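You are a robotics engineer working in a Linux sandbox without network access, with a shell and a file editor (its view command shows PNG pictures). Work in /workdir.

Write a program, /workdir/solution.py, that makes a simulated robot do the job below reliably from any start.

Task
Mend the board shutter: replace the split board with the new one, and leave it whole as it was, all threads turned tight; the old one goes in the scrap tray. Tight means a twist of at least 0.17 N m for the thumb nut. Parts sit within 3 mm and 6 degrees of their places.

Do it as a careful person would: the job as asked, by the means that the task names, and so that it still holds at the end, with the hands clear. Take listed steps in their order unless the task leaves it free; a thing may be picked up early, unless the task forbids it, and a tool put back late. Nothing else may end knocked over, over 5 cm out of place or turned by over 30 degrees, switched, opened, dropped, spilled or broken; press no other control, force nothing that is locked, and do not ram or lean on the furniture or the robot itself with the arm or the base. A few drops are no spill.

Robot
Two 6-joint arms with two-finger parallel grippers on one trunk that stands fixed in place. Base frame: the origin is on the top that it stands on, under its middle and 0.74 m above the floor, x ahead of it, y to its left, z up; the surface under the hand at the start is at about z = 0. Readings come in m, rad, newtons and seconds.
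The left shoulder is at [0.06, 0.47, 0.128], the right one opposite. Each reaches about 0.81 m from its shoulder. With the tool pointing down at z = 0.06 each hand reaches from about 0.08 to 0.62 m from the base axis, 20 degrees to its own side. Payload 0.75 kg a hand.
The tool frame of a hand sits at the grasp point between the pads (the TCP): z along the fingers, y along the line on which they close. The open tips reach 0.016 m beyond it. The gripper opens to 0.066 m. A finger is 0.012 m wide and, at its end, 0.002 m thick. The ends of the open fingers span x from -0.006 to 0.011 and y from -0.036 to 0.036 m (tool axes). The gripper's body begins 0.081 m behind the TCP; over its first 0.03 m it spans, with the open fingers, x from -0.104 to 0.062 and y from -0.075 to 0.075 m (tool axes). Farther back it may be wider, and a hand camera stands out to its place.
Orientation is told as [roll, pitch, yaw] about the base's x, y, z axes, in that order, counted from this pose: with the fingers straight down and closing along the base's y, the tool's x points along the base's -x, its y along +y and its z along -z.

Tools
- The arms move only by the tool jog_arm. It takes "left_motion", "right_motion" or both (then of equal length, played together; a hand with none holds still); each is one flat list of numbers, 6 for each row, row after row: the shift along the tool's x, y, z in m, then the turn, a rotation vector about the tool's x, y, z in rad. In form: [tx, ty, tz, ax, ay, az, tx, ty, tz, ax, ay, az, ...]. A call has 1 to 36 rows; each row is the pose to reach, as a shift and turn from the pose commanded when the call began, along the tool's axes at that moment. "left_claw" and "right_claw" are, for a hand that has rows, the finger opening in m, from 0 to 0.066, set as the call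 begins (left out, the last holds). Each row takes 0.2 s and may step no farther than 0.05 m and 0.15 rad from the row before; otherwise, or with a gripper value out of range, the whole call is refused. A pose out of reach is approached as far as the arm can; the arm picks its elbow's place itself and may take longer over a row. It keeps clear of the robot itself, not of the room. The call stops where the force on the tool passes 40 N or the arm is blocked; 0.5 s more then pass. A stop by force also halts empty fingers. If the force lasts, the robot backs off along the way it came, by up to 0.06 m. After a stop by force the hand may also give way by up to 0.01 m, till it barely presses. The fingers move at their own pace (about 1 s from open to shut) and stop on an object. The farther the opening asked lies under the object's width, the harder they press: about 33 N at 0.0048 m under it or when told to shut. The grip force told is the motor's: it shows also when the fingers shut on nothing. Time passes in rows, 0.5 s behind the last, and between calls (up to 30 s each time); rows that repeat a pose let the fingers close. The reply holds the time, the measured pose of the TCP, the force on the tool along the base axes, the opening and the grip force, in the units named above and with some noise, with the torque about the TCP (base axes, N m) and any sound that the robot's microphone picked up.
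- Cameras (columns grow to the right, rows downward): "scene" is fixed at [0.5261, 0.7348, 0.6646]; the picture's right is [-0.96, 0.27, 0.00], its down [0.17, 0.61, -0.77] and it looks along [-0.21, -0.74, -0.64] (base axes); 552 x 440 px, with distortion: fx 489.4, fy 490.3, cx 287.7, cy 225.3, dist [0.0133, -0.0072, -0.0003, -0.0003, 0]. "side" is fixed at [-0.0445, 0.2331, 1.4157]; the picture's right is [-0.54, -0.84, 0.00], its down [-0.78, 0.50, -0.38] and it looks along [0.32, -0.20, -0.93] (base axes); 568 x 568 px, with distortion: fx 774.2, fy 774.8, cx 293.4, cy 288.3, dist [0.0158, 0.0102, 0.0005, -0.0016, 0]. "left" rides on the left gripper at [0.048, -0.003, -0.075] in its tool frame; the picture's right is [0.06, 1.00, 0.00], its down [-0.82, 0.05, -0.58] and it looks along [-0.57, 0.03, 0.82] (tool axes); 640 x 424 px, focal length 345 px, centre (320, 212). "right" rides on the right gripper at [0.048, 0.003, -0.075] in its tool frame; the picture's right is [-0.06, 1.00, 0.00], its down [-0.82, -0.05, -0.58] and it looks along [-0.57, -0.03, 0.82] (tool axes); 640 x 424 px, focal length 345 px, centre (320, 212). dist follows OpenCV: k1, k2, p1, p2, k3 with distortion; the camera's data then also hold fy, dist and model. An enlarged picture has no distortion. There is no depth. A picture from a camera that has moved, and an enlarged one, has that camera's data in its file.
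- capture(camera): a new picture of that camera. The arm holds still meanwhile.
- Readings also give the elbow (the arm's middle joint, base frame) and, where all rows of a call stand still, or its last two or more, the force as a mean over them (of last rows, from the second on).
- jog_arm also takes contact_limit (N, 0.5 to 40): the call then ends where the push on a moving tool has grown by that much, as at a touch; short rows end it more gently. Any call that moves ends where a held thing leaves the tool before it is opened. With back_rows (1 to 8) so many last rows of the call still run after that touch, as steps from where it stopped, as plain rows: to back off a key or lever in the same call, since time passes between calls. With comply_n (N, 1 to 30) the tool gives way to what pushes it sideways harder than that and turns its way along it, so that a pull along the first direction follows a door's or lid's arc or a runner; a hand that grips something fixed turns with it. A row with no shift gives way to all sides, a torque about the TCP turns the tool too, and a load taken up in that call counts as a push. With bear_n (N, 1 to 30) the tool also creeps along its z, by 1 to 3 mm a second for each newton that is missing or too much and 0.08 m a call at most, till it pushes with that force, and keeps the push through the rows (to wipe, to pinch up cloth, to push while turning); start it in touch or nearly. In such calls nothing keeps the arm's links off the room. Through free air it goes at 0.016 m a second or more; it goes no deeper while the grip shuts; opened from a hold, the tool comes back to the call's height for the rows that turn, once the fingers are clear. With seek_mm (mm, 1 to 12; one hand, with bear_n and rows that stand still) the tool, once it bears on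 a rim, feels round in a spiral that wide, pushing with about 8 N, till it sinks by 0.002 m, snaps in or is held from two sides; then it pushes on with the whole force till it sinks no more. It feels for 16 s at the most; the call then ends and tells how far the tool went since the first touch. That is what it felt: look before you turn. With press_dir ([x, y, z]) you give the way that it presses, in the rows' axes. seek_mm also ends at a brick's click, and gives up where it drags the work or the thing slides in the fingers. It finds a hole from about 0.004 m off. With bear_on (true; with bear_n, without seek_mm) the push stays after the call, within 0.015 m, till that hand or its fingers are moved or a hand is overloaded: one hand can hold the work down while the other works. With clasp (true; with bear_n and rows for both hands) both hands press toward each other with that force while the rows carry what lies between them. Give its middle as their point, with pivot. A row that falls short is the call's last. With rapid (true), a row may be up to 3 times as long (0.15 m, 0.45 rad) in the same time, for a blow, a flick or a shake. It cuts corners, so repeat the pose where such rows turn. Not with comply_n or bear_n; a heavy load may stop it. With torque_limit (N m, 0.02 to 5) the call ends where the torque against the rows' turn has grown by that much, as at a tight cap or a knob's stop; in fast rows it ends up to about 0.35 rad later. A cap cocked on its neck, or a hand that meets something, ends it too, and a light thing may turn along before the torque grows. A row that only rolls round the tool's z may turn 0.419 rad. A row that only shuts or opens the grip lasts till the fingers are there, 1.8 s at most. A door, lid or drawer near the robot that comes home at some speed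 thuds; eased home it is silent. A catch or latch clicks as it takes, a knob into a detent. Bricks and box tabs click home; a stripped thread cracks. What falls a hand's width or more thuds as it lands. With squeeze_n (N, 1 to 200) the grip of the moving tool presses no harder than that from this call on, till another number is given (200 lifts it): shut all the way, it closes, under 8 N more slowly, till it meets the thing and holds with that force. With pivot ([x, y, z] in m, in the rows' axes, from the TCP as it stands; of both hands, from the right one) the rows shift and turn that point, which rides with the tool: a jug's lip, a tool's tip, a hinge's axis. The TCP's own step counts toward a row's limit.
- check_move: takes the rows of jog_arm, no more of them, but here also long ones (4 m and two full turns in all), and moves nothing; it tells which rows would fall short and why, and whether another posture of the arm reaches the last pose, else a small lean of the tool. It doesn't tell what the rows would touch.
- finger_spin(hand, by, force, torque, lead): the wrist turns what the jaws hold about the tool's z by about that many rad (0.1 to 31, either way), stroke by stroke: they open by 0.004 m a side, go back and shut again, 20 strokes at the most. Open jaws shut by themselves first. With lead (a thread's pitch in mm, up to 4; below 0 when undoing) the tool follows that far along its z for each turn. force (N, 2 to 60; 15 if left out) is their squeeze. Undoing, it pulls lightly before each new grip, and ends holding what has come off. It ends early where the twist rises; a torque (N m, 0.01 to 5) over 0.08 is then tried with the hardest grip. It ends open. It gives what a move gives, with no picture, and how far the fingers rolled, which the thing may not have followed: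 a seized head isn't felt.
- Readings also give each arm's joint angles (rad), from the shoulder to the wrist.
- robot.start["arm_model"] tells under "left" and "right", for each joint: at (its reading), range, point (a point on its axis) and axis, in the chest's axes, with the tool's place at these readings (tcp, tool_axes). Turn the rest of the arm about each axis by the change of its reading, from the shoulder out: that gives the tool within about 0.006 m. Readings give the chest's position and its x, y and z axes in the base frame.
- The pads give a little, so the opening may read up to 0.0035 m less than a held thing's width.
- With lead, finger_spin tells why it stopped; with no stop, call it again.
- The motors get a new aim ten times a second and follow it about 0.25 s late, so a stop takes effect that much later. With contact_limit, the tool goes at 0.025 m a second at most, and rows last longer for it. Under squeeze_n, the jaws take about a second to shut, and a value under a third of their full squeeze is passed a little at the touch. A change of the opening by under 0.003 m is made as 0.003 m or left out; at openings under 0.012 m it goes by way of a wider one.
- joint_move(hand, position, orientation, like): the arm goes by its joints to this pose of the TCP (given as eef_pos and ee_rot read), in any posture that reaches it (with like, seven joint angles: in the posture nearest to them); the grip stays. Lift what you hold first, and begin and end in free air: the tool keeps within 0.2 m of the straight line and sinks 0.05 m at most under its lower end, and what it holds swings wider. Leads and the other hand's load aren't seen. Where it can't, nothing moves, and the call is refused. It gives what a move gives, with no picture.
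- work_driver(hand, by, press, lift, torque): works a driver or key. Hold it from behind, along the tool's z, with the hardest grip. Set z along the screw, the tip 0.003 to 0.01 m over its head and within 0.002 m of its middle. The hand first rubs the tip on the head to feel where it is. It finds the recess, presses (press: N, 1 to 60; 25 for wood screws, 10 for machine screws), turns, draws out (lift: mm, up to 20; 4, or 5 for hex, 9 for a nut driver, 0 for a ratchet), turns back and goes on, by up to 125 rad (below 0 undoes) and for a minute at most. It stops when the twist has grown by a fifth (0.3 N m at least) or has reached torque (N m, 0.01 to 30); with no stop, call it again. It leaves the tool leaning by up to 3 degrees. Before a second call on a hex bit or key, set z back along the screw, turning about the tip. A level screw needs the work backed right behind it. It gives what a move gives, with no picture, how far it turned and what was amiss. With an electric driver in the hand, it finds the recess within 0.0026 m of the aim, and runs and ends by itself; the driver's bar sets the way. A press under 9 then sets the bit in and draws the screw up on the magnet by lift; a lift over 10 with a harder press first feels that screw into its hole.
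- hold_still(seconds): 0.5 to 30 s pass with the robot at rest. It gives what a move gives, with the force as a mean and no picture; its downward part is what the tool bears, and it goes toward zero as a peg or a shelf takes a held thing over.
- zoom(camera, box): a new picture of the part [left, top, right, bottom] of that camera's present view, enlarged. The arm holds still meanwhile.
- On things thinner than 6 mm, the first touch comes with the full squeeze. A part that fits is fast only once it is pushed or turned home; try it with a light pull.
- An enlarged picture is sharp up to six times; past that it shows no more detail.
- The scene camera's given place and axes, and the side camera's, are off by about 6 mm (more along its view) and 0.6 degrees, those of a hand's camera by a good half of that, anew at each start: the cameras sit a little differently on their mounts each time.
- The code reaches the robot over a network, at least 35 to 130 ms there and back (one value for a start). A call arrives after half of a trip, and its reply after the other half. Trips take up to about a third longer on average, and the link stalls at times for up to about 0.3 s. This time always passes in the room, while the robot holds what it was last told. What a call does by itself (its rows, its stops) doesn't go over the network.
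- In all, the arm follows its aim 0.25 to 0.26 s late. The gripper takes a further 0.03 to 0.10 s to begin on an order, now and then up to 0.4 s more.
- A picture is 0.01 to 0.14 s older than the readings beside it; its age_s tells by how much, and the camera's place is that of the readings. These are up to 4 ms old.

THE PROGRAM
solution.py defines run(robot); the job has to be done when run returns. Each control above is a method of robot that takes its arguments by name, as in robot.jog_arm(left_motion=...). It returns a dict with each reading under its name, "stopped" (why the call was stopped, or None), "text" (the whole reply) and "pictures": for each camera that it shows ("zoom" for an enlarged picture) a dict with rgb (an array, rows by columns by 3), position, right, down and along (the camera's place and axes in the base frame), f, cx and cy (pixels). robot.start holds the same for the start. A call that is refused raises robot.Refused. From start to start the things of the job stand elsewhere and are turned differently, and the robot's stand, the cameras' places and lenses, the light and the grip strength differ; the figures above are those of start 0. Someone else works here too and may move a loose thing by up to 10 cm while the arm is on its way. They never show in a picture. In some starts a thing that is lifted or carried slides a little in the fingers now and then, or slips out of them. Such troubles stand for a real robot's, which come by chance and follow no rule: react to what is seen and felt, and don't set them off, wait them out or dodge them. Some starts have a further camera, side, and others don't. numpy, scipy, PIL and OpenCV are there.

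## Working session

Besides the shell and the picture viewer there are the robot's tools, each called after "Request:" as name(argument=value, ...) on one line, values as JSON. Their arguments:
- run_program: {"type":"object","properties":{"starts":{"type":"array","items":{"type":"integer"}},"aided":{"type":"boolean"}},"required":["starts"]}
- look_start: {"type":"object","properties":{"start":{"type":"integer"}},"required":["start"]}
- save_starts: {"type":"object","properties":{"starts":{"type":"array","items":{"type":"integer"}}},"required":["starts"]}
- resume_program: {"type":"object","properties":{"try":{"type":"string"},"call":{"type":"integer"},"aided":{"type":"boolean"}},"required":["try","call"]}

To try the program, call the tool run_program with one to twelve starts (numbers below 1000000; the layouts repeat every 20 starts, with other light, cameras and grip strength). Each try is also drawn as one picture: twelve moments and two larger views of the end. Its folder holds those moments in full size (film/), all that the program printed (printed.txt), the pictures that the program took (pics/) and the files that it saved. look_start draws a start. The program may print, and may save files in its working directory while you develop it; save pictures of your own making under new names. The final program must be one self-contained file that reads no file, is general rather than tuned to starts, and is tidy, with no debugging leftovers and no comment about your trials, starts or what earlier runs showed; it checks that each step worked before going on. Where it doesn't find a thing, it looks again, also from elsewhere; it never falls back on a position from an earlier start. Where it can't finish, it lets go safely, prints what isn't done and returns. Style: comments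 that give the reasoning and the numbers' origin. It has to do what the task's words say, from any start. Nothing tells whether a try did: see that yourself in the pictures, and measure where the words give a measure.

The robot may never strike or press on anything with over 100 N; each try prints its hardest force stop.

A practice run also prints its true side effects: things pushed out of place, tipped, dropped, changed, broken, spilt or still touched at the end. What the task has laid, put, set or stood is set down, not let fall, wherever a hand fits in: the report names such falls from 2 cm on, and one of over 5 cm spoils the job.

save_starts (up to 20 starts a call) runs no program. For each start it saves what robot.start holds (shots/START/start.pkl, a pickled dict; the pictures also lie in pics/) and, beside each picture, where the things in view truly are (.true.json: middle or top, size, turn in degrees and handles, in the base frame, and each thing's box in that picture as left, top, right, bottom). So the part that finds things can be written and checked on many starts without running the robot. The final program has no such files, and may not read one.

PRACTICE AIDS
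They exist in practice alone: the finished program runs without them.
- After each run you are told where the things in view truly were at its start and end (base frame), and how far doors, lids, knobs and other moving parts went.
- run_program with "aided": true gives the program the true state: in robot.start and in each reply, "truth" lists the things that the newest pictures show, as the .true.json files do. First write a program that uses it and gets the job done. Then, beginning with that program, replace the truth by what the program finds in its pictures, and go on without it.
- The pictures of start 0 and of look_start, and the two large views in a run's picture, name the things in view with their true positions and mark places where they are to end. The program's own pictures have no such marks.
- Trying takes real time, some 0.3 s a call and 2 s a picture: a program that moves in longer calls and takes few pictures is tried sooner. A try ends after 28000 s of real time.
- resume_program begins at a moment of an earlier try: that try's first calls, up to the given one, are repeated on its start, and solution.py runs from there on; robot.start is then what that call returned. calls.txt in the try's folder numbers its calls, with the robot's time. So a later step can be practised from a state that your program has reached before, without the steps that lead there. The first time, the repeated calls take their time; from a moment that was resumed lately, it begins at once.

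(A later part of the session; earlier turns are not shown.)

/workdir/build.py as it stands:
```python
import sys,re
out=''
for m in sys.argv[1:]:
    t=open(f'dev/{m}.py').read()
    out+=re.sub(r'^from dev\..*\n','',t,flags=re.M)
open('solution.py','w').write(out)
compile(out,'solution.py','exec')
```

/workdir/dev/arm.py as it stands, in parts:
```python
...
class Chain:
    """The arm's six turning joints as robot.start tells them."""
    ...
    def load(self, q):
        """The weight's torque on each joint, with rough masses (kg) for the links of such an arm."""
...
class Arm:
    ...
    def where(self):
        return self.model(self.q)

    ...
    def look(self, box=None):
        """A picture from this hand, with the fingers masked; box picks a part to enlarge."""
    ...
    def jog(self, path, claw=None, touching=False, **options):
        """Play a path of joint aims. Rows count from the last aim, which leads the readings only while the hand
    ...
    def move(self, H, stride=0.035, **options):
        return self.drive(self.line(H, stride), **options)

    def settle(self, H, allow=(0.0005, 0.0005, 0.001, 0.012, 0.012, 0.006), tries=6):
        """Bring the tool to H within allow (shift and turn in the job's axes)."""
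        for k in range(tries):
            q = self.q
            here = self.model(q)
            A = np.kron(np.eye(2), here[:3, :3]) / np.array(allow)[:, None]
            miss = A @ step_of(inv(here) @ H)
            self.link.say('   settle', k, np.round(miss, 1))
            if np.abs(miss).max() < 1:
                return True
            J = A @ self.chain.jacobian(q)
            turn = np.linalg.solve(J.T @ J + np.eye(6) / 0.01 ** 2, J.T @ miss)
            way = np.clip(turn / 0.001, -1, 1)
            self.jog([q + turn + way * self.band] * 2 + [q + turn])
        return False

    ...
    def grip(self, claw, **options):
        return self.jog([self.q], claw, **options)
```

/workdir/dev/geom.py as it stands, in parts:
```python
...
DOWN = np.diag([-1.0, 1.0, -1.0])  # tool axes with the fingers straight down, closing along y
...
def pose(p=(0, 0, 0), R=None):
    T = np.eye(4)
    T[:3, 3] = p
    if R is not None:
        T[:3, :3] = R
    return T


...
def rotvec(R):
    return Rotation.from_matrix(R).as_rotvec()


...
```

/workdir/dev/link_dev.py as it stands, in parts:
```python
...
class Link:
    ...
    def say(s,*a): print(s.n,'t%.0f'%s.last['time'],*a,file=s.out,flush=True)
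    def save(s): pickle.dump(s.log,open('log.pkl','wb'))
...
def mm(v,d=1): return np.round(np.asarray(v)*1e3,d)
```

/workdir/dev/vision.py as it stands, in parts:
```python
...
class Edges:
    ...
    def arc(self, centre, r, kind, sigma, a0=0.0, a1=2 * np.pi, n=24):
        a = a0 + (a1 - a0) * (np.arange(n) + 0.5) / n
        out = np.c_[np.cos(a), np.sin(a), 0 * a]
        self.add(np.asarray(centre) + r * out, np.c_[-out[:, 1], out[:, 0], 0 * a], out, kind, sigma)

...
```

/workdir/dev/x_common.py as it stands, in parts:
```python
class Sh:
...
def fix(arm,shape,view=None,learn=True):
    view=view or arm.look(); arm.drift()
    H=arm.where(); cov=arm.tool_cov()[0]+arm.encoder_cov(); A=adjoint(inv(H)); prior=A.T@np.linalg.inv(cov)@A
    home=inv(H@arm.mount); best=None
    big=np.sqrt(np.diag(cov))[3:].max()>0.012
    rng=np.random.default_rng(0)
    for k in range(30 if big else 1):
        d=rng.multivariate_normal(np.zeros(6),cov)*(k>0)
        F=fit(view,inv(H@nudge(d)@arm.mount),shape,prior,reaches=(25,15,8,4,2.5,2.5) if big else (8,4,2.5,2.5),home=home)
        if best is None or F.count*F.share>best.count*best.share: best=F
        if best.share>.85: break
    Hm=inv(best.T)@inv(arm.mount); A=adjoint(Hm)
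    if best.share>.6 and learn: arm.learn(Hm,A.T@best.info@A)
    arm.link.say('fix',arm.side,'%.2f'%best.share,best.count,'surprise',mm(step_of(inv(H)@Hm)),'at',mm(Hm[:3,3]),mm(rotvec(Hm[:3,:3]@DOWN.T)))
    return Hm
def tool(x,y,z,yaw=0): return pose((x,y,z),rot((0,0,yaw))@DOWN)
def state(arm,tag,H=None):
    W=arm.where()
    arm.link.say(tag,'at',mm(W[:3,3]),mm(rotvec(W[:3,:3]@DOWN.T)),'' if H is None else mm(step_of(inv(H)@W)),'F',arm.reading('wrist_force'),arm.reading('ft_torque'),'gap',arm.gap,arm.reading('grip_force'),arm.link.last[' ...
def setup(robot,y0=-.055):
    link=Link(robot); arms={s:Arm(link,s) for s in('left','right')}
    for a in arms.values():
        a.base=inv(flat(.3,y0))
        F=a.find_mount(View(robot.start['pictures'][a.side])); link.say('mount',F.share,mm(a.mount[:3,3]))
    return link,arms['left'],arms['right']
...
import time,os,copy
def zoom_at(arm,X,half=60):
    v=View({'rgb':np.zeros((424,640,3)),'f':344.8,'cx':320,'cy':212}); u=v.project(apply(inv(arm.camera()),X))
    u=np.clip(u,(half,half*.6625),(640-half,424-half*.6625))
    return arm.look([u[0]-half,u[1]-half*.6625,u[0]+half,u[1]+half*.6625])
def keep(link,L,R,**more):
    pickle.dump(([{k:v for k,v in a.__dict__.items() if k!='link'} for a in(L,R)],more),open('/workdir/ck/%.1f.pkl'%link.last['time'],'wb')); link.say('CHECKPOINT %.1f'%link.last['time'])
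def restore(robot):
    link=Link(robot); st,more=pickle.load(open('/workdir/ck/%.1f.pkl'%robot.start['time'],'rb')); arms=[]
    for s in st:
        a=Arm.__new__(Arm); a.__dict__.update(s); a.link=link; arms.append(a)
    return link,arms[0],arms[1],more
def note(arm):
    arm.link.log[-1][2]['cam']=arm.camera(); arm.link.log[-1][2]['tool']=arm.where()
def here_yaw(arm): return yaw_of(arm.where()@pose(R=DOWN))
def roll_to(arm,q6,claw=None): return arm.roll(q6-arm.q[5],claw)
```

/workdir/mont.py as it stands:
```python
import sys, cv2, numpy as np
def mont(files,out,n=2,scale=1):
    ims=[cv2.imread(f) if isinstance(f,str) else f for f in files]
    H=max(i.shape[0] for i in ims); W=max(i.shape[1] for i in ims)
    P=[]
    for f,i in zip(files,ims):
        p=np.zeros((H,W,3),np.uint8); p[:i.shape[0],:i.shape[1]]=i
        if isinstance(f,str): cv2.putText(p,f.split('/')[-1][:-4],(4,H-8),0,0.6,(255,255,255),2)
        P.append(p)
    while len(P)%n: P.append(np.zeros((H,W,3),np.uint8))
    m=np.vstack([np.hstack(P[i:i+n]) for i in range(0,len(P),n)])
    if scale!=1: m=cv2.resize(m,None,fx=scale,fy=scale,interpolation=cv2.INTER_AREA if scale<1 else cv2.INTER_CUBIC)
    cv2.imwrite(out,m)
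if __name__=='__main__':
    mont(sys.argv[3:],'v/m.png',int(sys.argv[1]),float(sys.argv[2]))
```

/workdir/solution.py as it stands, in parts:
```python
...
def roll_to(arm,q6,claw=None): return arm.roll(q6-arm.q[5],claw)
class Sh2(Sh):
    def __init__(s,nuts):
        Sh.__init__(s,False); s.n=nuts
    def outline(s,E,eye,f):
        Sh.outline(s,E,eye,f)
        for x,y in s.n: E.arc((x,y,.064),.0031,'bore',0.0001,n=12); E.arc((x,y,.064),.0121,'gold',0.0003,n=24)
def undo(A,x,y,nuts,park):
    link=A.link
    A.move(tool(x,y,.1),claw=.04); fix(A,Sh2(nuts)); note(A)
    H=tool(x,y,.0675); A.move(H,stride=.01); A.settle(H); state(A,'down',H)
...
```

Request:
run_program(starts=[0])

```text
start 0: the program crashed; ended at 106 s after 52 calls; force stops 0; side effects: none; picture: runs/007_start0/film.png
truly, at the start (base frame, m): new board middle [0.471, -0.275, 0.031], turned -90.0 degrees; strap hinge middle [0.289, 0.05, 0.053], turned -90.0 degrees; strap hinge middle [0.289, -0.16, 0.053], turned -90.0 degrees; thumb nut middle [0.229, 0.05, 0.056], turned -90.0 degrees; thumb nut middle [0.371, 0.05, 0.056], turned -90.0 degrees; thumb nut middle [0.229, -0.16, 0.056], turned -90.0 degrees; thumb nut middle [0.371, -0.16, 0.056], turned -90.0 degrees; split board middle [0.3, -0.055, 0.037], turned -90.0 degrees; scrap top [0.47, 0.18, 0.016], turned -90.0 degrees; board shutter middle [0.3, -0.055, 0.036], turned -90.0 degrees; repair jig board middle [0.346, -0.055, 0.012], turned -90.0 degrees; scrap tray middle [0.47, 0.18, 0.027], turned -90.0 degrees; nut dish middle [0.3, -0.365, 0.019], turned -90.0 degrees; leaflet middle [0.631, -0.045, 0.133], turned -90.0 degrees
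truly, at the end (base frame, m): new board middle [0.471, -0.275, 0.031], turned -90.0 degrees; strap hinge middle [0.289, 0.05, 0.053], turned -90.0 degrees; strap hinge middle [0.289, -0.16, 0.053], turned -90.0 degrees; thumb nut middle [0.229, 0.05, 0.056], turned -90.0 degrees; thumb nut middle [0.371, 0.05, 0.056], turned -90.0 degrees; thumb nut middle [0.275, -0.454, 0.02], turned 161.0 degrees; thumb nut middle [0.371, -0.16, 0.056], turned -90.0 degrees; split board middle [0.3, -0.055, 0.037], turned -90.0 degrees; scrap top [0.47, 0.18, 0.016], turned -90.0 degrees; nut dish middle [0.3, -0.365, 0.019], turned -90.0 degrees; scrap tray middle [0.47, 0.18, 0.027], turned -90.0 degrees; board shutter middle [0.3, -0.055, 0.036], turned -90.0 degrees; repair jig board middle [0.346, -0.055, 0.012], turned -90.0 degrees
Traceback (most recent call last):
  File "solution.py", line 642, in run
    undo(R,-.071,-.105,nuts,(-.03,-.40)); keep(link,L,R,nuts=nuts)
                                          ~~~~^^^^^^^^^^^^^^^^^^^^
  File "solution.py", line 599, in keep
    pickle.dump(([{k:v for k,v in a.__dict__.items() if k!='link'} for a in(L,R)],more),open('/workdir/ck/%.1f.pkl'%link.last['time'],'wb')); link.say('CHECKPOINT %.1f'%link.last['time'])
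    ~~~~~~~~~~~^^^^^^^^^^^^^^^^^^^^^^^^^^^^^^^^^^^^^^^^^^^^^^^^^^^^^^^^^^^^^^^^^^^^^^^^^^^^^^^^^^^^^^^^^^^^^^^^^^^^^^^^^^^^^^^^^^^^^^^^^^^^^
_pickle.PicklingError: Can't pickle <class '<run_path>.Chain'>: import of module '<run_path>' failed
```

```bash
cd /workdir; d=$(ls -d runs/*_start0 | tail -1); cat $d/out.txt | cut -c1-190; ls $d/pics/*.png
```

```text
0 t0 mount 0.9888888888888889 [ 48.   -3.5 -72.7]
0 t0 mount 0.9222222222222223 [ 46.7   4.  -72.2]
3 t5 fix right 0.93 378 surprise [ 1.4 -1.2  0.9 -7.8 15.3 -3.7] at [-100.8  -62.2  196.9] [ 0.2 10.   1.8]
5 t7 fix right 0.96 292 surprise [-0.5 -0.8  0.   0.7  1.8  1.9] at [ -79.9 -105.7  141.4] [3.2 4.6 1.5]
7 t8 fix right 0.99 216 surprise [-0.3  0.  -0.2  0.3  0.4  0.8] at [ -70.6 -103.5  100.5] [ 2.9 -3.3 -2. ]
8 t10    settle 0 [ 0.5 -1.5 -0.5  0.2 -0.1  0.2]
9 t12    settle 1 [ 1.3 -0.1  0.8  0.2 -0.1  0. ]
10 t13    settle 2 [ 1.3  2.1  0.8  0.5 -0.4 -0.6]
11 t14    settle 3 [-1.1 -0.1  0.1 -0.   0.2  0.4]
12 t15    settle 4 [ 1.2  1.9  0.1  0.4 -0.3  0.4]
13 t16    settle 5 [-1.4 -0.7 -1.2  0.1  0.1  0.2]
14 t17 down at [ -70.9 -104.    67.2] [2.4 1.6 0.3] [-0.1  1.   0.3 -2.4  1.6 -0.3] F [-0.1, -0.1, 1.5] [-0.02, 0.03, 0.01] gap 0.04 0.1 None
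15 t19    settle 0 [-0.2 -0.8  0.1 -0.  -0.1  0. ]
15 t19 back at [ -70.8 -104.2   67.4] [   -1.2     1.  -1803.6] [ 0.8 -0.   0.1  1.3 -0.3  0. ] F [0.3, -0.1, -1.0] [0.0, 0.0, 0.03] gap 0.0352 0.0 None
16 t23 turned q6 -2.87 at [ -70.  -104.4   68.2] [    0.8     1.7 -2328.3]  F [-1.5, -1.1, 5.1] [-0.08, 0.05, -0.04] gap 0.0226 32.9 None
17 t28    settle 0 [-0.8 -0.6  0.2 -0.1 -0.  -0. ]
17 t28 back at [ -70.2 -104.4   68.2] [    0.9     1.8 -1787.6] [ 0.8  0.7  0.2  0.7  1.6 -0. ] F [-0.7, -0.7, 0.5] [0.03, 0.0, 0.0] gap 0.0355 0.1 None
18 t32 turned q6 -2.87 at [ -69.9 -103.8   69.6] [    6.1     7.3 -2332.8]  F [-1.2, -0.6, 3.7] [0.03, 0.05, -0.05] gap 0.0222 33.0 None
19 t35    settle 0 [-1.7 -0.4 -0.  -0.2  0.3  0. ]
20 t37    settle 1 [-0.2  0.1  1.  -0.1  0.1  0.3]
21 t38 back at [ -71.2 -106.    68.3] [   -1.1    -2.2 -1802.1] [-1.  -0.   1.  -0.9 -2.  11. ] F [0.6, 0.5, -1.2] [0.04, -0.03, 0.05] gap 0.0352 0.2 None
22 t42 turned q6 -2.89 at [ -72.5 -106.1   68.8] [   -7.2    -4.5 -2305.3]  F [-0.9, -1.0, 4.6] [0.04, -0.09, -0.06] gap 0.0237 33.4 None
23 t46    settle 0 [ 0.6 -0.5  1.4 -0.1  0.   0. ]
24 t47    settle 1 [ 1.   0.2  1.1  0.  -0.   0.3]
25 t48 back at [ -71.5 -105.    69.1] [    2.     -0.9 -1805.1] [-0.1 -0.5  1.1 -1.7  0.9 11. ] F [-0.6, 0.9, 0.1] [-0.03, -0.01, 0.0] gap 0.0348 0.0 None
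26 t52 turned q6 -2.89 at [ -71.9 -105.4   70.4] [   -4.2     2.  -2306.8]  F [-0.4, -0.6, 1.8] [0.09, 0.04, -0.08] gap 0.0233 33.8 None
27 t56    settle 0 [-0.2  0.1  0.7 -0.1  0.1  0. ]
27 t56 back at [ -70.8 -105.1   70.4] [    3.1    -0.4 -1795.1] [-0.1  0.2  0.7 -2.   1.9  0. ] F [-0.7, 0.2, 0.0] [0.01, -0.01, 0.02] gap 0.0355 0.1 None
28 t60 turned q6 -2.88 at [ -71.2 -104.9   70.6] [   -2.6     6.1 -2325.8]  F [-1.8, 0.1, 2.0] [-0.03, 0.01, -0.05] gap 0.0222 32.6 None
29 t64    settle 0 [-0.8  0.5  1.4 -0.   0.1  0. ]
30 t65    settle 1 [-0.8 -0.1  0.7 -0.2  0.1  0.2]
30 t65 back at [ -70.2 -104.9   71.3] [    5.5     2.8 -1805.1] [ 0.3  0.7  0.7 -1.1  5.2 12. ] F [0.5, 0.8, 0.5] [-0.01, 0.01, -0.01] gap 0.0352 0.1 None
31 t69 turned q6 -2.89 at [ -71.  -104.4   72.6] [    1.4     9.2 -2316.7]  F [-0.5, 0.3, 2.0] [-0.03, 0.04, -0.05] gap 0.0237 33.0 None
32 t73    settle 0 [-1.5 -0.7  0.3 -0.4  0.3  0. ]
33 t74    settle 1 [ 0.8  0.9  1.8 -0.2  0.   0.1]
34 t75 back at [ -72.1 -105.7   73.2] [    6.4     6.4 -1804.5] [-1.  -0.9 -0.3  0.9  7.8  7.5] F [0.1, 0.3, -0.4] [-0.04, 0.02, 0.0] gap 0.0348 0.2 None
35 t79 turned q6 -2.88 at [ -72.  -105.    74.6] [    7.7     7.1 -2314.2]  F [0.2, -0.8, 0.0] [-0.04, 0.0, -0.01] gap 0.0233 33.4 None
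36 t83    settle 0 [ 1.1  0.  -0.4 -0.4  0.1  0. ]
37 t84    settle 1 [ 0.7  0.3  1.4 -0.1  0.1  0.2]
38 t85 back at [ -71.6 -104.1   72.9] [    6.1     4.1 -1796.5] [ 0.8 -0.8  0.9 -0.5  6.4  9. ] F [0.3, 0.8, -0.7] [0.01, -0.04, -0.05] gap 0.0352 0.0 None
39 t89 turned q6 -2.88 at [ -70.2 -104.7   73.6] [    7.8     7.1 -2319.2]  F [1.1, 1.5, -0.5] [0.01, 0.01, -0.01] gap 0.0222 33.3 None
39 t89 real 126.76692485809326
41 t92 lifted at [ -70.7 -106.2   92.2] [    3.      0.8 -2304.1] [ -1.5   0.6   1.4  -3.   -5.5 -15.2] F [-0.4, -0.7, -1.7] [0.04, 0.02, 0.02] gap 0.0222 33.3 None
42 t94 straight q6 1.08 at [ -71.2 -105.3   92.8] [ 5.6 -2.9  7.2]  F [0.1, 0.8, -1.1] [-0.01, -0.01, 0.02] gap 0.0222 33.5 None
46 t100 park at [ -31.8 -400.    33.5] [ 0.1 11.8 -4.7] [ 1.8  0.   0.5 -0.1 11.8  4.7] F [-0.2, -0.1, -0.4] [-0.01, 0.01, -0.01] gap 0.0222 33.0 None
47 t101 lower at [ -28.  -400.    33.5] [ 0.2 -7.3 -0.3] [-2.   0.  -1.5 -0.2 -7.3  0.3] F [-0.3, -0.9, 0.2] [0.04, 0.05, -0.04] gap 0.0222 32.3 None
48 t102 lower at [ -26.6 -399.9   32.4] [  0.5 -11.3   1.7] [ -3.4   0.1  -2.4  -0.5 -11.3  -1.7] F [-0.4, -0.1, 0.5] [0.01, 0.07, -0.07] gap 0.0222 33.5 None
49 t103 lower at [ -26.1 -399.8   31.4] [  0.4 -11.3   1.6] [ -3.9   0.2  -3.4  -0.4 -11.3  -1.6] F [-0.4, 0.6, 4.6] [0.01, 0.12, -0.01] gap 0.0222 33.5 None
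runs/007_start0/pics/000_left.png
runs/007_start0/pics/000_right.png
runs/007_start0/pics/000_scene.png
runs/007_start0/pics/000_side.png
runs/007_start0/pics/003_right.png
runs/007_start0/pics/006_right.png
runs/007_start0/pics/008_right.png
runs/007_start0/pics/054_right.png
runs/007_start0/pics/058_right.png
runs/007_start0/pics/059_zoom.png
runs/007_start0/pics/069_right.png
```

```bash
cd /workdir; d=runs/007_start0/pics; python3 mont.py 2 1 $d/054_right.png $d/058_right.png $d/059_zoom.png $d/069_right.png
```

```text
(no output)
```

View /workdir/v/m.png

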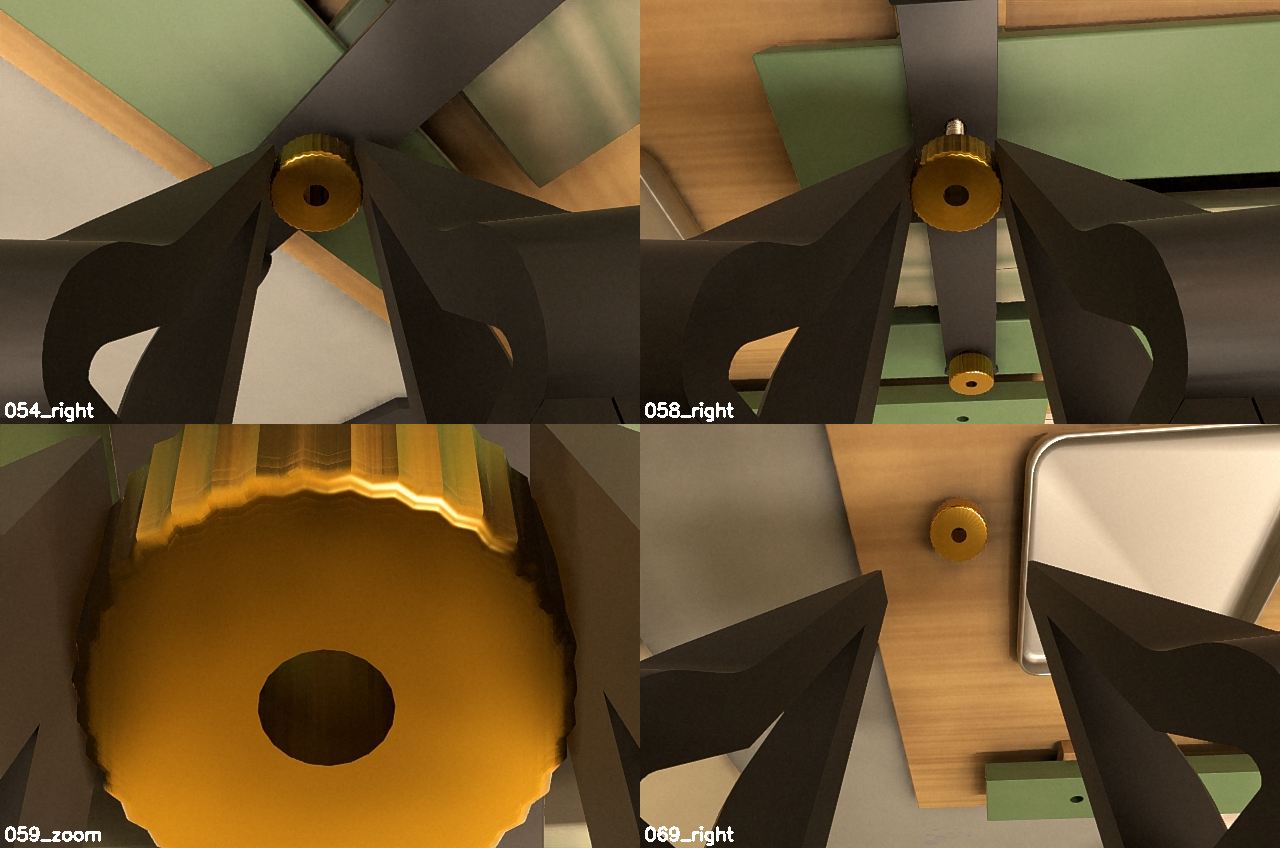

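```bash
cd /workdir; python3 - <<'E'
t=open('dev/x_common.py').read()
t=t.replace("if k!='link'}","if k not in('link','chain')}|{'chain':a.chain.__dict__}")
t=t.replace("a.link=link; arms.append(a)","a.link=link; a.chain=Chain.__new__(Chain); a.chain.__dict__.update(s['chain']); arms.append(a)")
t=t.replace("def zoom_at(arm,X,half=60):","def zoom_at(arm,X,half=53):")
t=t.replace("    return arm.look([u[0]-half,u[1]-half*.6625,u[0]+half,u[1]+half*.6625])","    v=arm.look([u[0]-half,u[1]-half*.6625,u[0]+half,u[1]+half*.6625]); note(arm); return v")
t=t.replace("at',mm(Hm[:3,3]),mm(rotvec(Hm[:3,:3]@DOWN.T)))","at',mm(Hm[:3,3]),mm(rotvec(Hm[:3,:3]@DOWN.T))); note(arm)")
t+='''
class Sh2(Sh):
    def __init__(s,nuts):
        Sh.__init__(s,False); s.n=nuts
    def outline(s,E,eye,f):
        Sh.outline(s,E,eye,f)
        for x,y in s.n: E.arc((x,y,.064),.0031,'bore',0.0001,n=12); E.arc((x,y,.064),.0121,'gold',0.0003,n=24)
def snap(A): A.look(); note(A)
'''
open('dev/x_common.py','w').write(t)
t=open('dev/arm.py').read()
t=t.replace("            self.link.say('   settle', k, np.round(miss, 1))\n","")
open('dev/arm.py','w').write(t)
E
cat > dev/x4.py <<'E'
def undo(A,x,y,nuts,park):
    link=A.link
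    A.move(tool(x,y,.1),claw=.04); fix(A,Sh2(nuts)); q6=A.q[5]
    H=tool(x,y,.0675); A.move(H,stride=.01); A.settle(H,tries=2); state(A,'down',H)
    for k in range(7):
        r=roll_to(A,2.95,.035); 
        H=tool(x,y,.0675+.001*k,here_yaw(A)); A.settle(H,(.0015,.0015,.0015,.02,.02,.05),1)
        r=roll_to(A,-2.95,0); 
    state(A,'turned')
    H=pose((0,0,.02))@A.where(); A.move(H,stride=.005); state(A,'lifted',H)
    nuts.remove((x,y))
    roll_to(A,q6); snap(A)
    H=tool(*park,.095); A.move(H)
    H=tool(*park,.033); A.move(H,stride=.01); state(A,'park',H)
    q=A.q; q[1]+=.016; A.jog([q]*2,touching=True); state(A,'lower',H)
    A.jog([A.q+A.lead],.04,touching=True); A.move(tool(*park,.1)); snap(A)
def run(robot):
    link,L,R=setup(robot)
    try:
        L.move(tool(-.05,.3,.2))
        for H in(tool(-.1,-.06,.2),tool(-.08,-.105,.14)):
            R.move(H); fix(R,Sh())
        nuts=[(x,y) for x in(-.071,.071) for y in(-.105,.105)]
        undo(R,-.071,-.105,nuts,(-.03,-.40)); keep(link,L,R,nuts=nuts)
        undo(R,.071,-.105,nuts,(.04,-.40))
        R.move(tool(-.071,-.105,.085),claw=.066); fix(R,Sh2(nuts)); zoom_at(R,(-.071,-.105,.052))
        R.move(tool(-.12,-.105,.085)); fix(R,Sh2(nuts)); zoom_at(R,(-.071,-.105,.052))
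        R.move(tool(-.05,-.3,.15)); snap(R)
        for H in(tool(-.1,.06,.2),tool(-.08,.105,.14)):
            L.move(H); fix(L,Sh2(nuts))
        undo(L,-.071,.105,nuts,(-.005,.40))
        undo(L,.071,.105,nuts,(-.005,.34))
        for H in(tool(-.05,.3,.2),tool(-.06,.22,.1),tool(.03,.22,.1),tool(.1,.22,.15),tool(-.05,.2,.2)):
            L.move(H,claw=.066); snap(L)
        L.move(tool(-.05,.3,.2)); keep(link,L,R,nuts=nuts)
        R.move(tool(-.0325,-.105,.1),claw=.042); fix(R,Sh2(nuts))
        H=tool(-.0325,-.105,.066); R.move(H,stride=.01); R.settle(H,tries=3)
        H=tool(-.0325,-.105,.056); R.move(H,stride=.005); state(R,'down',H); snap(R)
        R.grip(0); state(R,'grip',H); snap(R)
        H=pose((0,0,.03))@R.where(); R.move(H,stride=.004); state(R,'lifted',H); snap(R)
        zoom_at(R,(-.071,-.105,.078)); zoom_at(R,(.071,-.105,.078)); keep(link,L,R,nuts=nuts)
        R.move(tool(-.01,-.31,.086)); snap(R)
        H=tool(-.01,-.31,.040); R.move(H,stride=.01); state(R,'park',H)
        q=R.q; q[1]+=.018; R.jog([q]*2,touching=True); state(R,'lower',H)
        R.jog([R.q+R.lead],.05,touching=True); R.move(tool(-.01,-.31,.12)); snap(R)
        R.move(tool(-.071,-.31,.08),claw=.066); snap(R); zoom_at(R,(-.0485,-.31,.03))
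        R.move(tool(-.05,-.105,.14)); fix(R,Sh2(nuts))
        R.move(tool(0,-.105,.08)); fix(R,Sh2(nuts)); zoom_at(R,(0,-.105,.044))
        R.move(tool(-.071,-.105,.085)); fix(R,Sh2(nuts)); zoom_at(R,(-.071,-.105,.052))
        R.move(tool(-.05,-.3,.15)); keep(link,L,R,nuts=nuts)
    finally:
        link.save()
E
python3 build.py geom vision arm link_dev x_common x4
```

```text
(no output)
```

Request:
run_program(starts=[0])

```text
start 0: the program ran to its end; ended at 366 s after 190 calls; force stops 9, the hardest at 51 N; side effects: none; picture: runs/008_start0/film.png
truly, at the start (base frame, m): new board middle [0.471, -0.275, 0.031], turned -90.0 degrees; strap hinge middle [0.289, 0.05, 0.053], turned -90.0 degrees; strap hinge middle [0.289, -0.16, 0.053], turned -90.0 degrees; thumb nut middle [0.229, 0.05, 0.056], turned -90.0 degrees; thumb nut middle [0.371, 0.05, 0.056], turned -90.0 degrees; thumb nut middle [0.229, -0.16, 0.056], turned -90.0 degrees; thumb nut middle [0.371, -0.16, 0.056], turned -90.0 degrees; split board middle [0.3, -0.055, 0.037], turned -90.0 degrees; scrap top [0.47, 0.18, 0.016], turned -90.0 degrees; board shutter middle [0.3, -0.055, 0.036], turned -90.0 degrees; repair jig board middle [0.346, -0.055, 0.012], turned -90.0 degrees; scrap tray middle [0.47, 0.18, 0.027], turned -90.0 degrees; nut dish middle [0.3, -0.365, 0.019], turned -90.0 degrees; leaflet middle [0.631, -0.045, 0.133], turned -90.0 degrees
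truly, at the end (base frame, m): new board middle [0.471, -0.275, 0.031], turned -90.0 degrees; strap hinge middle [0.29, 0.049, 0.053], turned -90.0 degrees; strap hinge middle [0.311, -0.367, 0.035], turned -90.0 degrees; thumb nut middle [0.23, 0.049, 0.056], turned -115.0 degrees; thumb nut middle [0.372, 0.049, 0.056], turned -116.0 degrees; thumb nut middle [0.268, -0.453, 0.02], turned -117.0 degrees; thumb nut middle [0.337, -0.455, 0.02], turned -114.0 degrees; split board middle [0.301, -0.056, 0.037], turned -90.0 degrees; scrap top [0.47, 0.18, 0.016], turned -90.0 degrees; nut dish middle [0.3, -0.365, 0.019], turned -90.0 degrees; scrap tray middle [0.47, 0.18, 0.027], turned -90.0 degrees; board shutter middle [0.301, -0.056, 0.036], turned -90.0 degrees; repair jig board middle [0.346, -0.055, 0.012], turned -90.0 degrees
```

```bash
cd /workdir; d=$(ls -d runs/*_start0 | tail -1); cat $d/out.txt | cut -c1-170; ls $d/pics/ | grep png | tr '\n' ' '
```

```text
0 t0 mount 0.9888888888888889 [ 48.   -3.5 -72.7]
0 t0 mount 0.9222222222222223 [ 46.7   4.  -72.2]
3 t5 fix right 0.92 377 surprise [ 1.2 -0.8  1.3 -5.6 15.8 -2.2] at [-100.9  -62.3  196.7] [-2.1 10.5  2.3]
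5 t7 fix right 0.96 295 surprise [-0.1 -0.9 -0.9 -0.9 -0.5  0.7] at [ -80.4 -104.   140.9] [5.  5.1 0.4]
7 t8 fix right 1.00 218 surprise [-0.6  0.6 -0.2 -2.   0.1  0.8] at [ -70.8 -104.3  101.4] [ 3.2 -6.3  0.3]
10 t13 down at [ -71.4 -105.4   67.5] [ 1.3  4.9 -2.2] [ 0.4 -0.4  0.  -1.3  4.9  2.2] F [-0.6, 0.6, -0.5] [0.02, -0.05, 0.0] gap 0.04 0.1 None
27 t71 turned at [ -70.9 -104.7   72.6] [    3.4     5.4 -2267.2]  F [0.8, -0.2, 0.0] [-0.01, 0.06, -0.05] gap 0.0226 33.3 None
28 t74 lifted at [ -71.7 -105.9   90.8] [   -1.      2.5 -2258.8] [-1.4  0.1  1.7 -0.6 -4.2 -8.4] F [0.2, 1.0, -1.8] [0.04, -0.02, -0.03] gap 0.0226 32.9 None
32 t82 park at [ -29.4 -400.2   34. ] [2.4 2.6 2.9] [-0.6 -0.2 -1.  -2.4  2.6 -2.9] F [-0.4, -0.6, -2.0] [-0.02, -0.04, 0.03] gap 0.0226 33.4 None
33 t83 lower at [ -30.6 -400.    32.1] [ 3.1 13.6 -3.4] [ 0.6  0.   0.9 -3.1 13.6  3.4] F [-3.3, 0.6, 4.6] [0.04, -0.04, 0.03] gap 0.0226 33.0 None
36 t86 CHECKPOINT 85.8
38 t89 fix right 1.00 122 surprise [-0.4  1.9 -1.1 -0.9 -2.  -1.2] at [  71.7 -104.8   95.6] [-20.7   7.4  -2.8]
40 t92 down at [  70.9 -104.6   67.4] [0.5 4.5 0.5] [ 0.1  0.4  0.1 -0.5  4.5 -0.5] F [0.0, 1.5, 0.5] [-0.03, 0.03, 0.03] gap 0.0403 0.0 None
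58 t151 turned at [  71.3 -105.    73.5] [    7.5     4.1 -2566.6]  F [1.0, 1.3, 0.0] [0.0, 0.04, -0.03] gap 0.0222 32.9 None
59 t154 lifted at [  70.4 -105.6   89.1] [    0.8     1.9 -2552.8] [ -1.1  -0.1   4.5  -0.1  -5.3 -13.9] F [0.8, 0.8, -1.2] [-0.02, 0.04, 0.03] gap 0.0222 32.9 None
63 t162 park at [  40.2 -400.2   32. ] [ 1.1  7.4 -1.7] [-0.2 -0.2  1.  -1.1  7.4  1.7] F [-0.2, -0.4, 3.5] [0.0, 0.03, -0.01] gap 0.0222 32.8 None
64 t163 lower at [  40.5 -400.2   32.2] [ 1.   8.4 -1.6] [-0.5 -0.2  0.8 -1.   8.4  1.6] F [-2.8, -1.1, 8.9] [-0.01, -0.08, -0.04] gap 0.0222 33.0 None
69 t170 fix right 1.00 146 surprise [-0.4  0.3  0.5  0.6  1.3 -1.8] at [ -66.3 -108.1   80. ] [-19.4  -1.2  -0.1]
72 t171 fix right 0.95 116 surprise [ 0.3  0.2  0.1  1.4 -0.3 -1.1] at [-119.6 -104.3   85.7] [-1.9 -7.4  3.8]
77 t177 fix left 0.89 342 surprise [ -2.2  -0.7  -1.8   0.1 -22.1 -18.4] at [-95.9  59.7 200. ] [ 12.9 -22.3  19.8]
79 t179 fix left 0.94 285 surprise [ 0.6  0.2  0.8 -0.  -1.5  0.9] at [-82.7 101.2 134.7] [-0.1 -4.5  1.3]
81 t180 fix left 0.96 219 surprise [ 0.6  0.2  0.7 -1.7 -0.1  1.5] at [-71.6 105.2 106. ] [-9.8 -4.8 -2.3]
84 t185 down at [-70.5 104.8  67.1] [0.7 4.9 0.6] [-0.5 -0.2  0.4 -0.7  4.9 -0.6] F [0.2, -0.9, 0.2] [0.01, -0.03, -0.01] gap 0.04 0.0 None
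104 t235 turned at [-61.5 116.7  75.9] [  46.5  -47.  2196.1]  F [1.6, 5.4, 3.9] [0.16, 0.0, 0.07] gap 0.0 25.1 None
105 t237 lifted at [-64.2 113.1  89.4] [  50.9  -43.  2178.9] [ 1.7  4.5  6.4 -4.  -1.8 17.3] F [1.4, -1.0, -0.7] [-0.04, -0.07, 0.04] gap 0.0 25.8 None
109 t245 park at [ -5.  399.9  31.8] [-3.9 -0.4 -0.8] [ 0.  -0.1  1.2  3.9 -0.4  0.8] F [0.3, -0.9, 0.7] [-0.03, 0.05, -0.02] gap 0.0 25.6 None
110 t246 lower at [ -6.2 400.5  29.4] [ 1.2  9.4 -0.8] [ 1.2  0.5  3.6 -1.2  9.4  0.8] F [-1.4, 0.8, 0.3] [-0.01, 0.0, 0.0] gap 0.0 26.0 None
115 t252 fix left 1.00 126 surprise [ 0.9  0.2  0.6 -0.5  2.  -0.6] at [ 70.7 107.  100.8] [11.2 -2.1 -6.9]
118 t257 down at [ 71.  104.8  65.9] [8.3 1.7 1.8] [ 0.  -0.2  1.6 -8.3  1.7 -1.8] F [0.4, -0.9, -0.6] [0.03, 0.02, 0.04] gap 0.04 0.0 None
138 t308 turned at [ 70.8 122.9  76.4] [ 104.   -70.7 2447. ]  F [-5.7, 11.2, 9.7] [0.25, 0.21, 0.11] gap 0.0 24.0 None
139 t310 lifted at [ 70.3 110.7  90. ] [  67.9  -34.3 2424.7] [  7.8   9.8   5.5 -15.8  35.6  24.1] F [2.4, -2.4, -0.4] [-0.03, 0.0, 0.04] gap 0.0 23.0 None
143 t318 park at [ -5.3 338.   33.6] [-5.7  1.2 -1.1] [ 0.3 -2.  -0.6  5.7  1.2  1.1] F [0.2, 0.0, 0.3] [0.05, 0.0, -0.01] gap 0.0 23.4 None
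144 t319 lower at [ -5.9 338.4  31.1] [-0.8  7.5 -1.2] [ 0.9 -1.6  1.9  0.8  7.5  1.2] F [-0.9, -0.4, 1.8] [-0.05, 0.01, -0.01] gap 0.0 23.0 None
158 t333 CHECKPOINT 333.4
160 t336 fix right 0.99 92 surprise [ 1.  -0.2 -0.1  0.7 -0.1  1.1] at [ -32.4 -107.    99.1] [-12.2   6.5  -3.7]
164 t342 down at [ -32.7 -105.2   57.7] [ 1.6 -2.9  1.2] [ 0.2 -0.2 -1.7 -1.6 -2.9 -1.2] F [1.1, -1.4, 0.9] [-0.04, -0.01, 0.0] gap 0.0422 0.0 None
166 t343 grip at [ -32.4 -105.4   57.7] [ 0.6 -4.3 -1.7] [-0.1 -0.4 -1.7 -0.6 -4.3  1.7] F [0.3, -0.5, 0.0] [0.06, 0.09, 0.06] gap 0.0296 32.8 None
168 t346 lifted at [ -34.4 -106.1   82.2] [-11.1   5.8  -0.4] [ 2.  -0.7  5.5 11.7 10.1 -1.4] F [-0.1, 0.1, -3.0] [-0.01, -0.03, -0.02] gap 0.0296 33.0 None
171 t346 CHECKPOINT 345.7
174 t350 park at [  -9.3 -310.9   41.9] [ 8.4 -3.  -1.9] [-0.7 -0.9 -1.9 -8.4 -3.   1.9] F [-0.2, -0.9, -0.2] [-0.04, -0.16, -0.05] gap 0.0296 32.5 None
175 t351 lower at [  -9.9 -311.2   40.4] [ 5.2  4.2 -2. ] [-0.1 -1.2 -0.4 -5.2  4.2  2. ] F [-1.1, -0.3, 6.6] [0.12, -0.15, -0.01] gap 0.0296 32.7 None
183 t360 fix right 0.96 139 surprise [ 0.1 -0.1 -0.2 -0.6  0.2 -0.4] at [ -50.6 -106.3  134.6] [-16.5   7.3   2.4]
185 t361 fix right 0.89 68 surprise [ 1.   0.2  0.6  0.9  2.2 -0.6] at [  -1.8 -104.3   82. ] [ 6.  -3.5 -2. ]
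188 t363 fix right 0.97 150 surprise [ 0.1 -0.1  0.1 -0.   0.   1.8] at [ -69.4 -104.4   83.3] [-0.7 -1.9  4.8]
190 t366 CHECKPOINT 365.6
000_left.png 000_right.png 000_scene.png 000_side.png 003_right.png 006_right.png 008_right.png 041_right.png 049_right.png 051_right.png 082_right.png 089_right.png 091_right.png 092_zoom.png 095_right.png 096_zoom.png 098_right.png 100_left.png 102_left.png 105_left.png 135_left.png 142_left.png 144_left.png 174_left.png 180_left.png 182_left.png 185_left.png 187_left.png 189_left.png 191_left.png 194_right.png 199_right.png 202_right.png 204_right.png 205_zoom.png 206_zoom.png 208_right.png 213_right.png 215_right.png 216_zoom.png 218_right.png 221_right.png 222_zoom.png 224_right.png 225_zoom.png 
```

```bash
cd /workdir; cat > /tmp/a.py <<'E'
import pickle,numpy as np
log=pickle.load(open('runs/008_start0/log.pkl','rb'))
print(log[0][2]['arm_model']['left']['axis'])
for i in range(84,96):
    n,k,r=log[i]; print(i,n,k.get('left_claw'),len(k.get('left_motion',[]))//6,r['left_joint angles'][-1],r['left_finger_gap'],r['left_grip_force'],r['left_wrist_force'],r['left_ft_torque'],r['left_eef_pos'],r['stopped'])
E
python3 - < /tmp/a.py; d=runs/008_start0/pics; python3 mont.py 2 1 $d/092_zoom.png $d/096_zoom.png $d/204_right.png $d/205_zoom.png $d/216_zoom.png $d/222_zoom.png
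```

```text
[[0.0, 0.0, -1.0], [0.8063, 0.5915, 0.0], [0.0, 0.0, 0.0], [0.8063, 0.5915, 0.0], [-0.5773, 0.7871, -0.2174], [0.8064, 0.5913, -0.0006], [0.0143, -0.0185, 0.9997]]
84 jog_arm None 3 1.161 0.04 0.0 [0.2, -0.9, 0.2] [0.01, -0.03, -0.01] [0.2286, 0.0505, 0.0666] None
85 jog_arm 0.035 6 2.941 0.0352 0.1 [-0.4, -1.0, -0.1] [-0.04, -0.01, -0.03] [0.2282, 0.0504, 0.0665] None
86 jog_arm 0.0 16 1.08 0.0 25.5 [-1.6, 0.1, 0.1] [-0.02, -0.02, -0.02] [0.2096, 0.0474, 0.0665] stopped in row 7 (left hand): the held thing left the tool; the commanded pose is now the measured one
87 jog_arm 0.035 6 2.937 0.0355 3.0 [6.7, -18.1, -6.9] [-0.16, 0.13, -0.52] [0.214, 0.0337, 0.0711] None
88 jog_arm None 3 2.946 0.0352 0.0 [6.5, -30.9, -2.9] [-0.31, -0.03, -0.59] [0.2144, 0.0339, 0.0713] None
89 jog_arm 0.0 16 -2.923 0.0 25.8 [-5.2, 15.4, 16.8] [0.03, 0.2, 0.06] [0.2209, 0.0726, 0.0698] None
90 jog_arm 0.035 16 -2.74 0.0348 0.1 [0.3, 0.4, 0.2] [0.02, -0.03, 0.05] [0.2301, 0.0849, 0.0712] stopped in row 3 (left hand): the force on the tool passed its limit at 51 N (the readings are from after the stop); the commanded pose is now the measured one
91 jog_arm None 3 -2.756 0.0314 0.0 [0.4, 1.2, 5.2] [-0.11, 0.09, -0.06] [0.2294, 0.0832, 0.0714] stopped in row 3 (left hand): the force on the tool passed its limit at 40 N (the readings are from after the stop); the commanded pose is now the measured one
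92 jog_arm 0.0 2 -2.939 0.0 22.1 [0.7, -0.4, 0.1] [0.02, 0.01, 0.03] [0.2295, 0.0819, 0.071] None
93 jog_arm 0.035 16 2.932 0.0352 0.0 [0.2, 1.1, 0.1] [-0.04, 0.14, -0.02] [0.2247, 0.0829, 0.0711] None
94 jog_arm None 3 2.943 0.0352 0.1 [-0.4, 2.8, -0.4] [0.03, -0.02, -0.01] [0.2302, 0.0573, 0.0746] None
95 jog_arm 0.0 16 0.976 0.0 25.7 [-0.7, -0.2, 0.7] [0.01, 0.06, -0.04] [0.2445, 0.0595, 0.0755] stopped in row 7 (left hand): the held thing left the tool; the commanded pose is now the measured one
```

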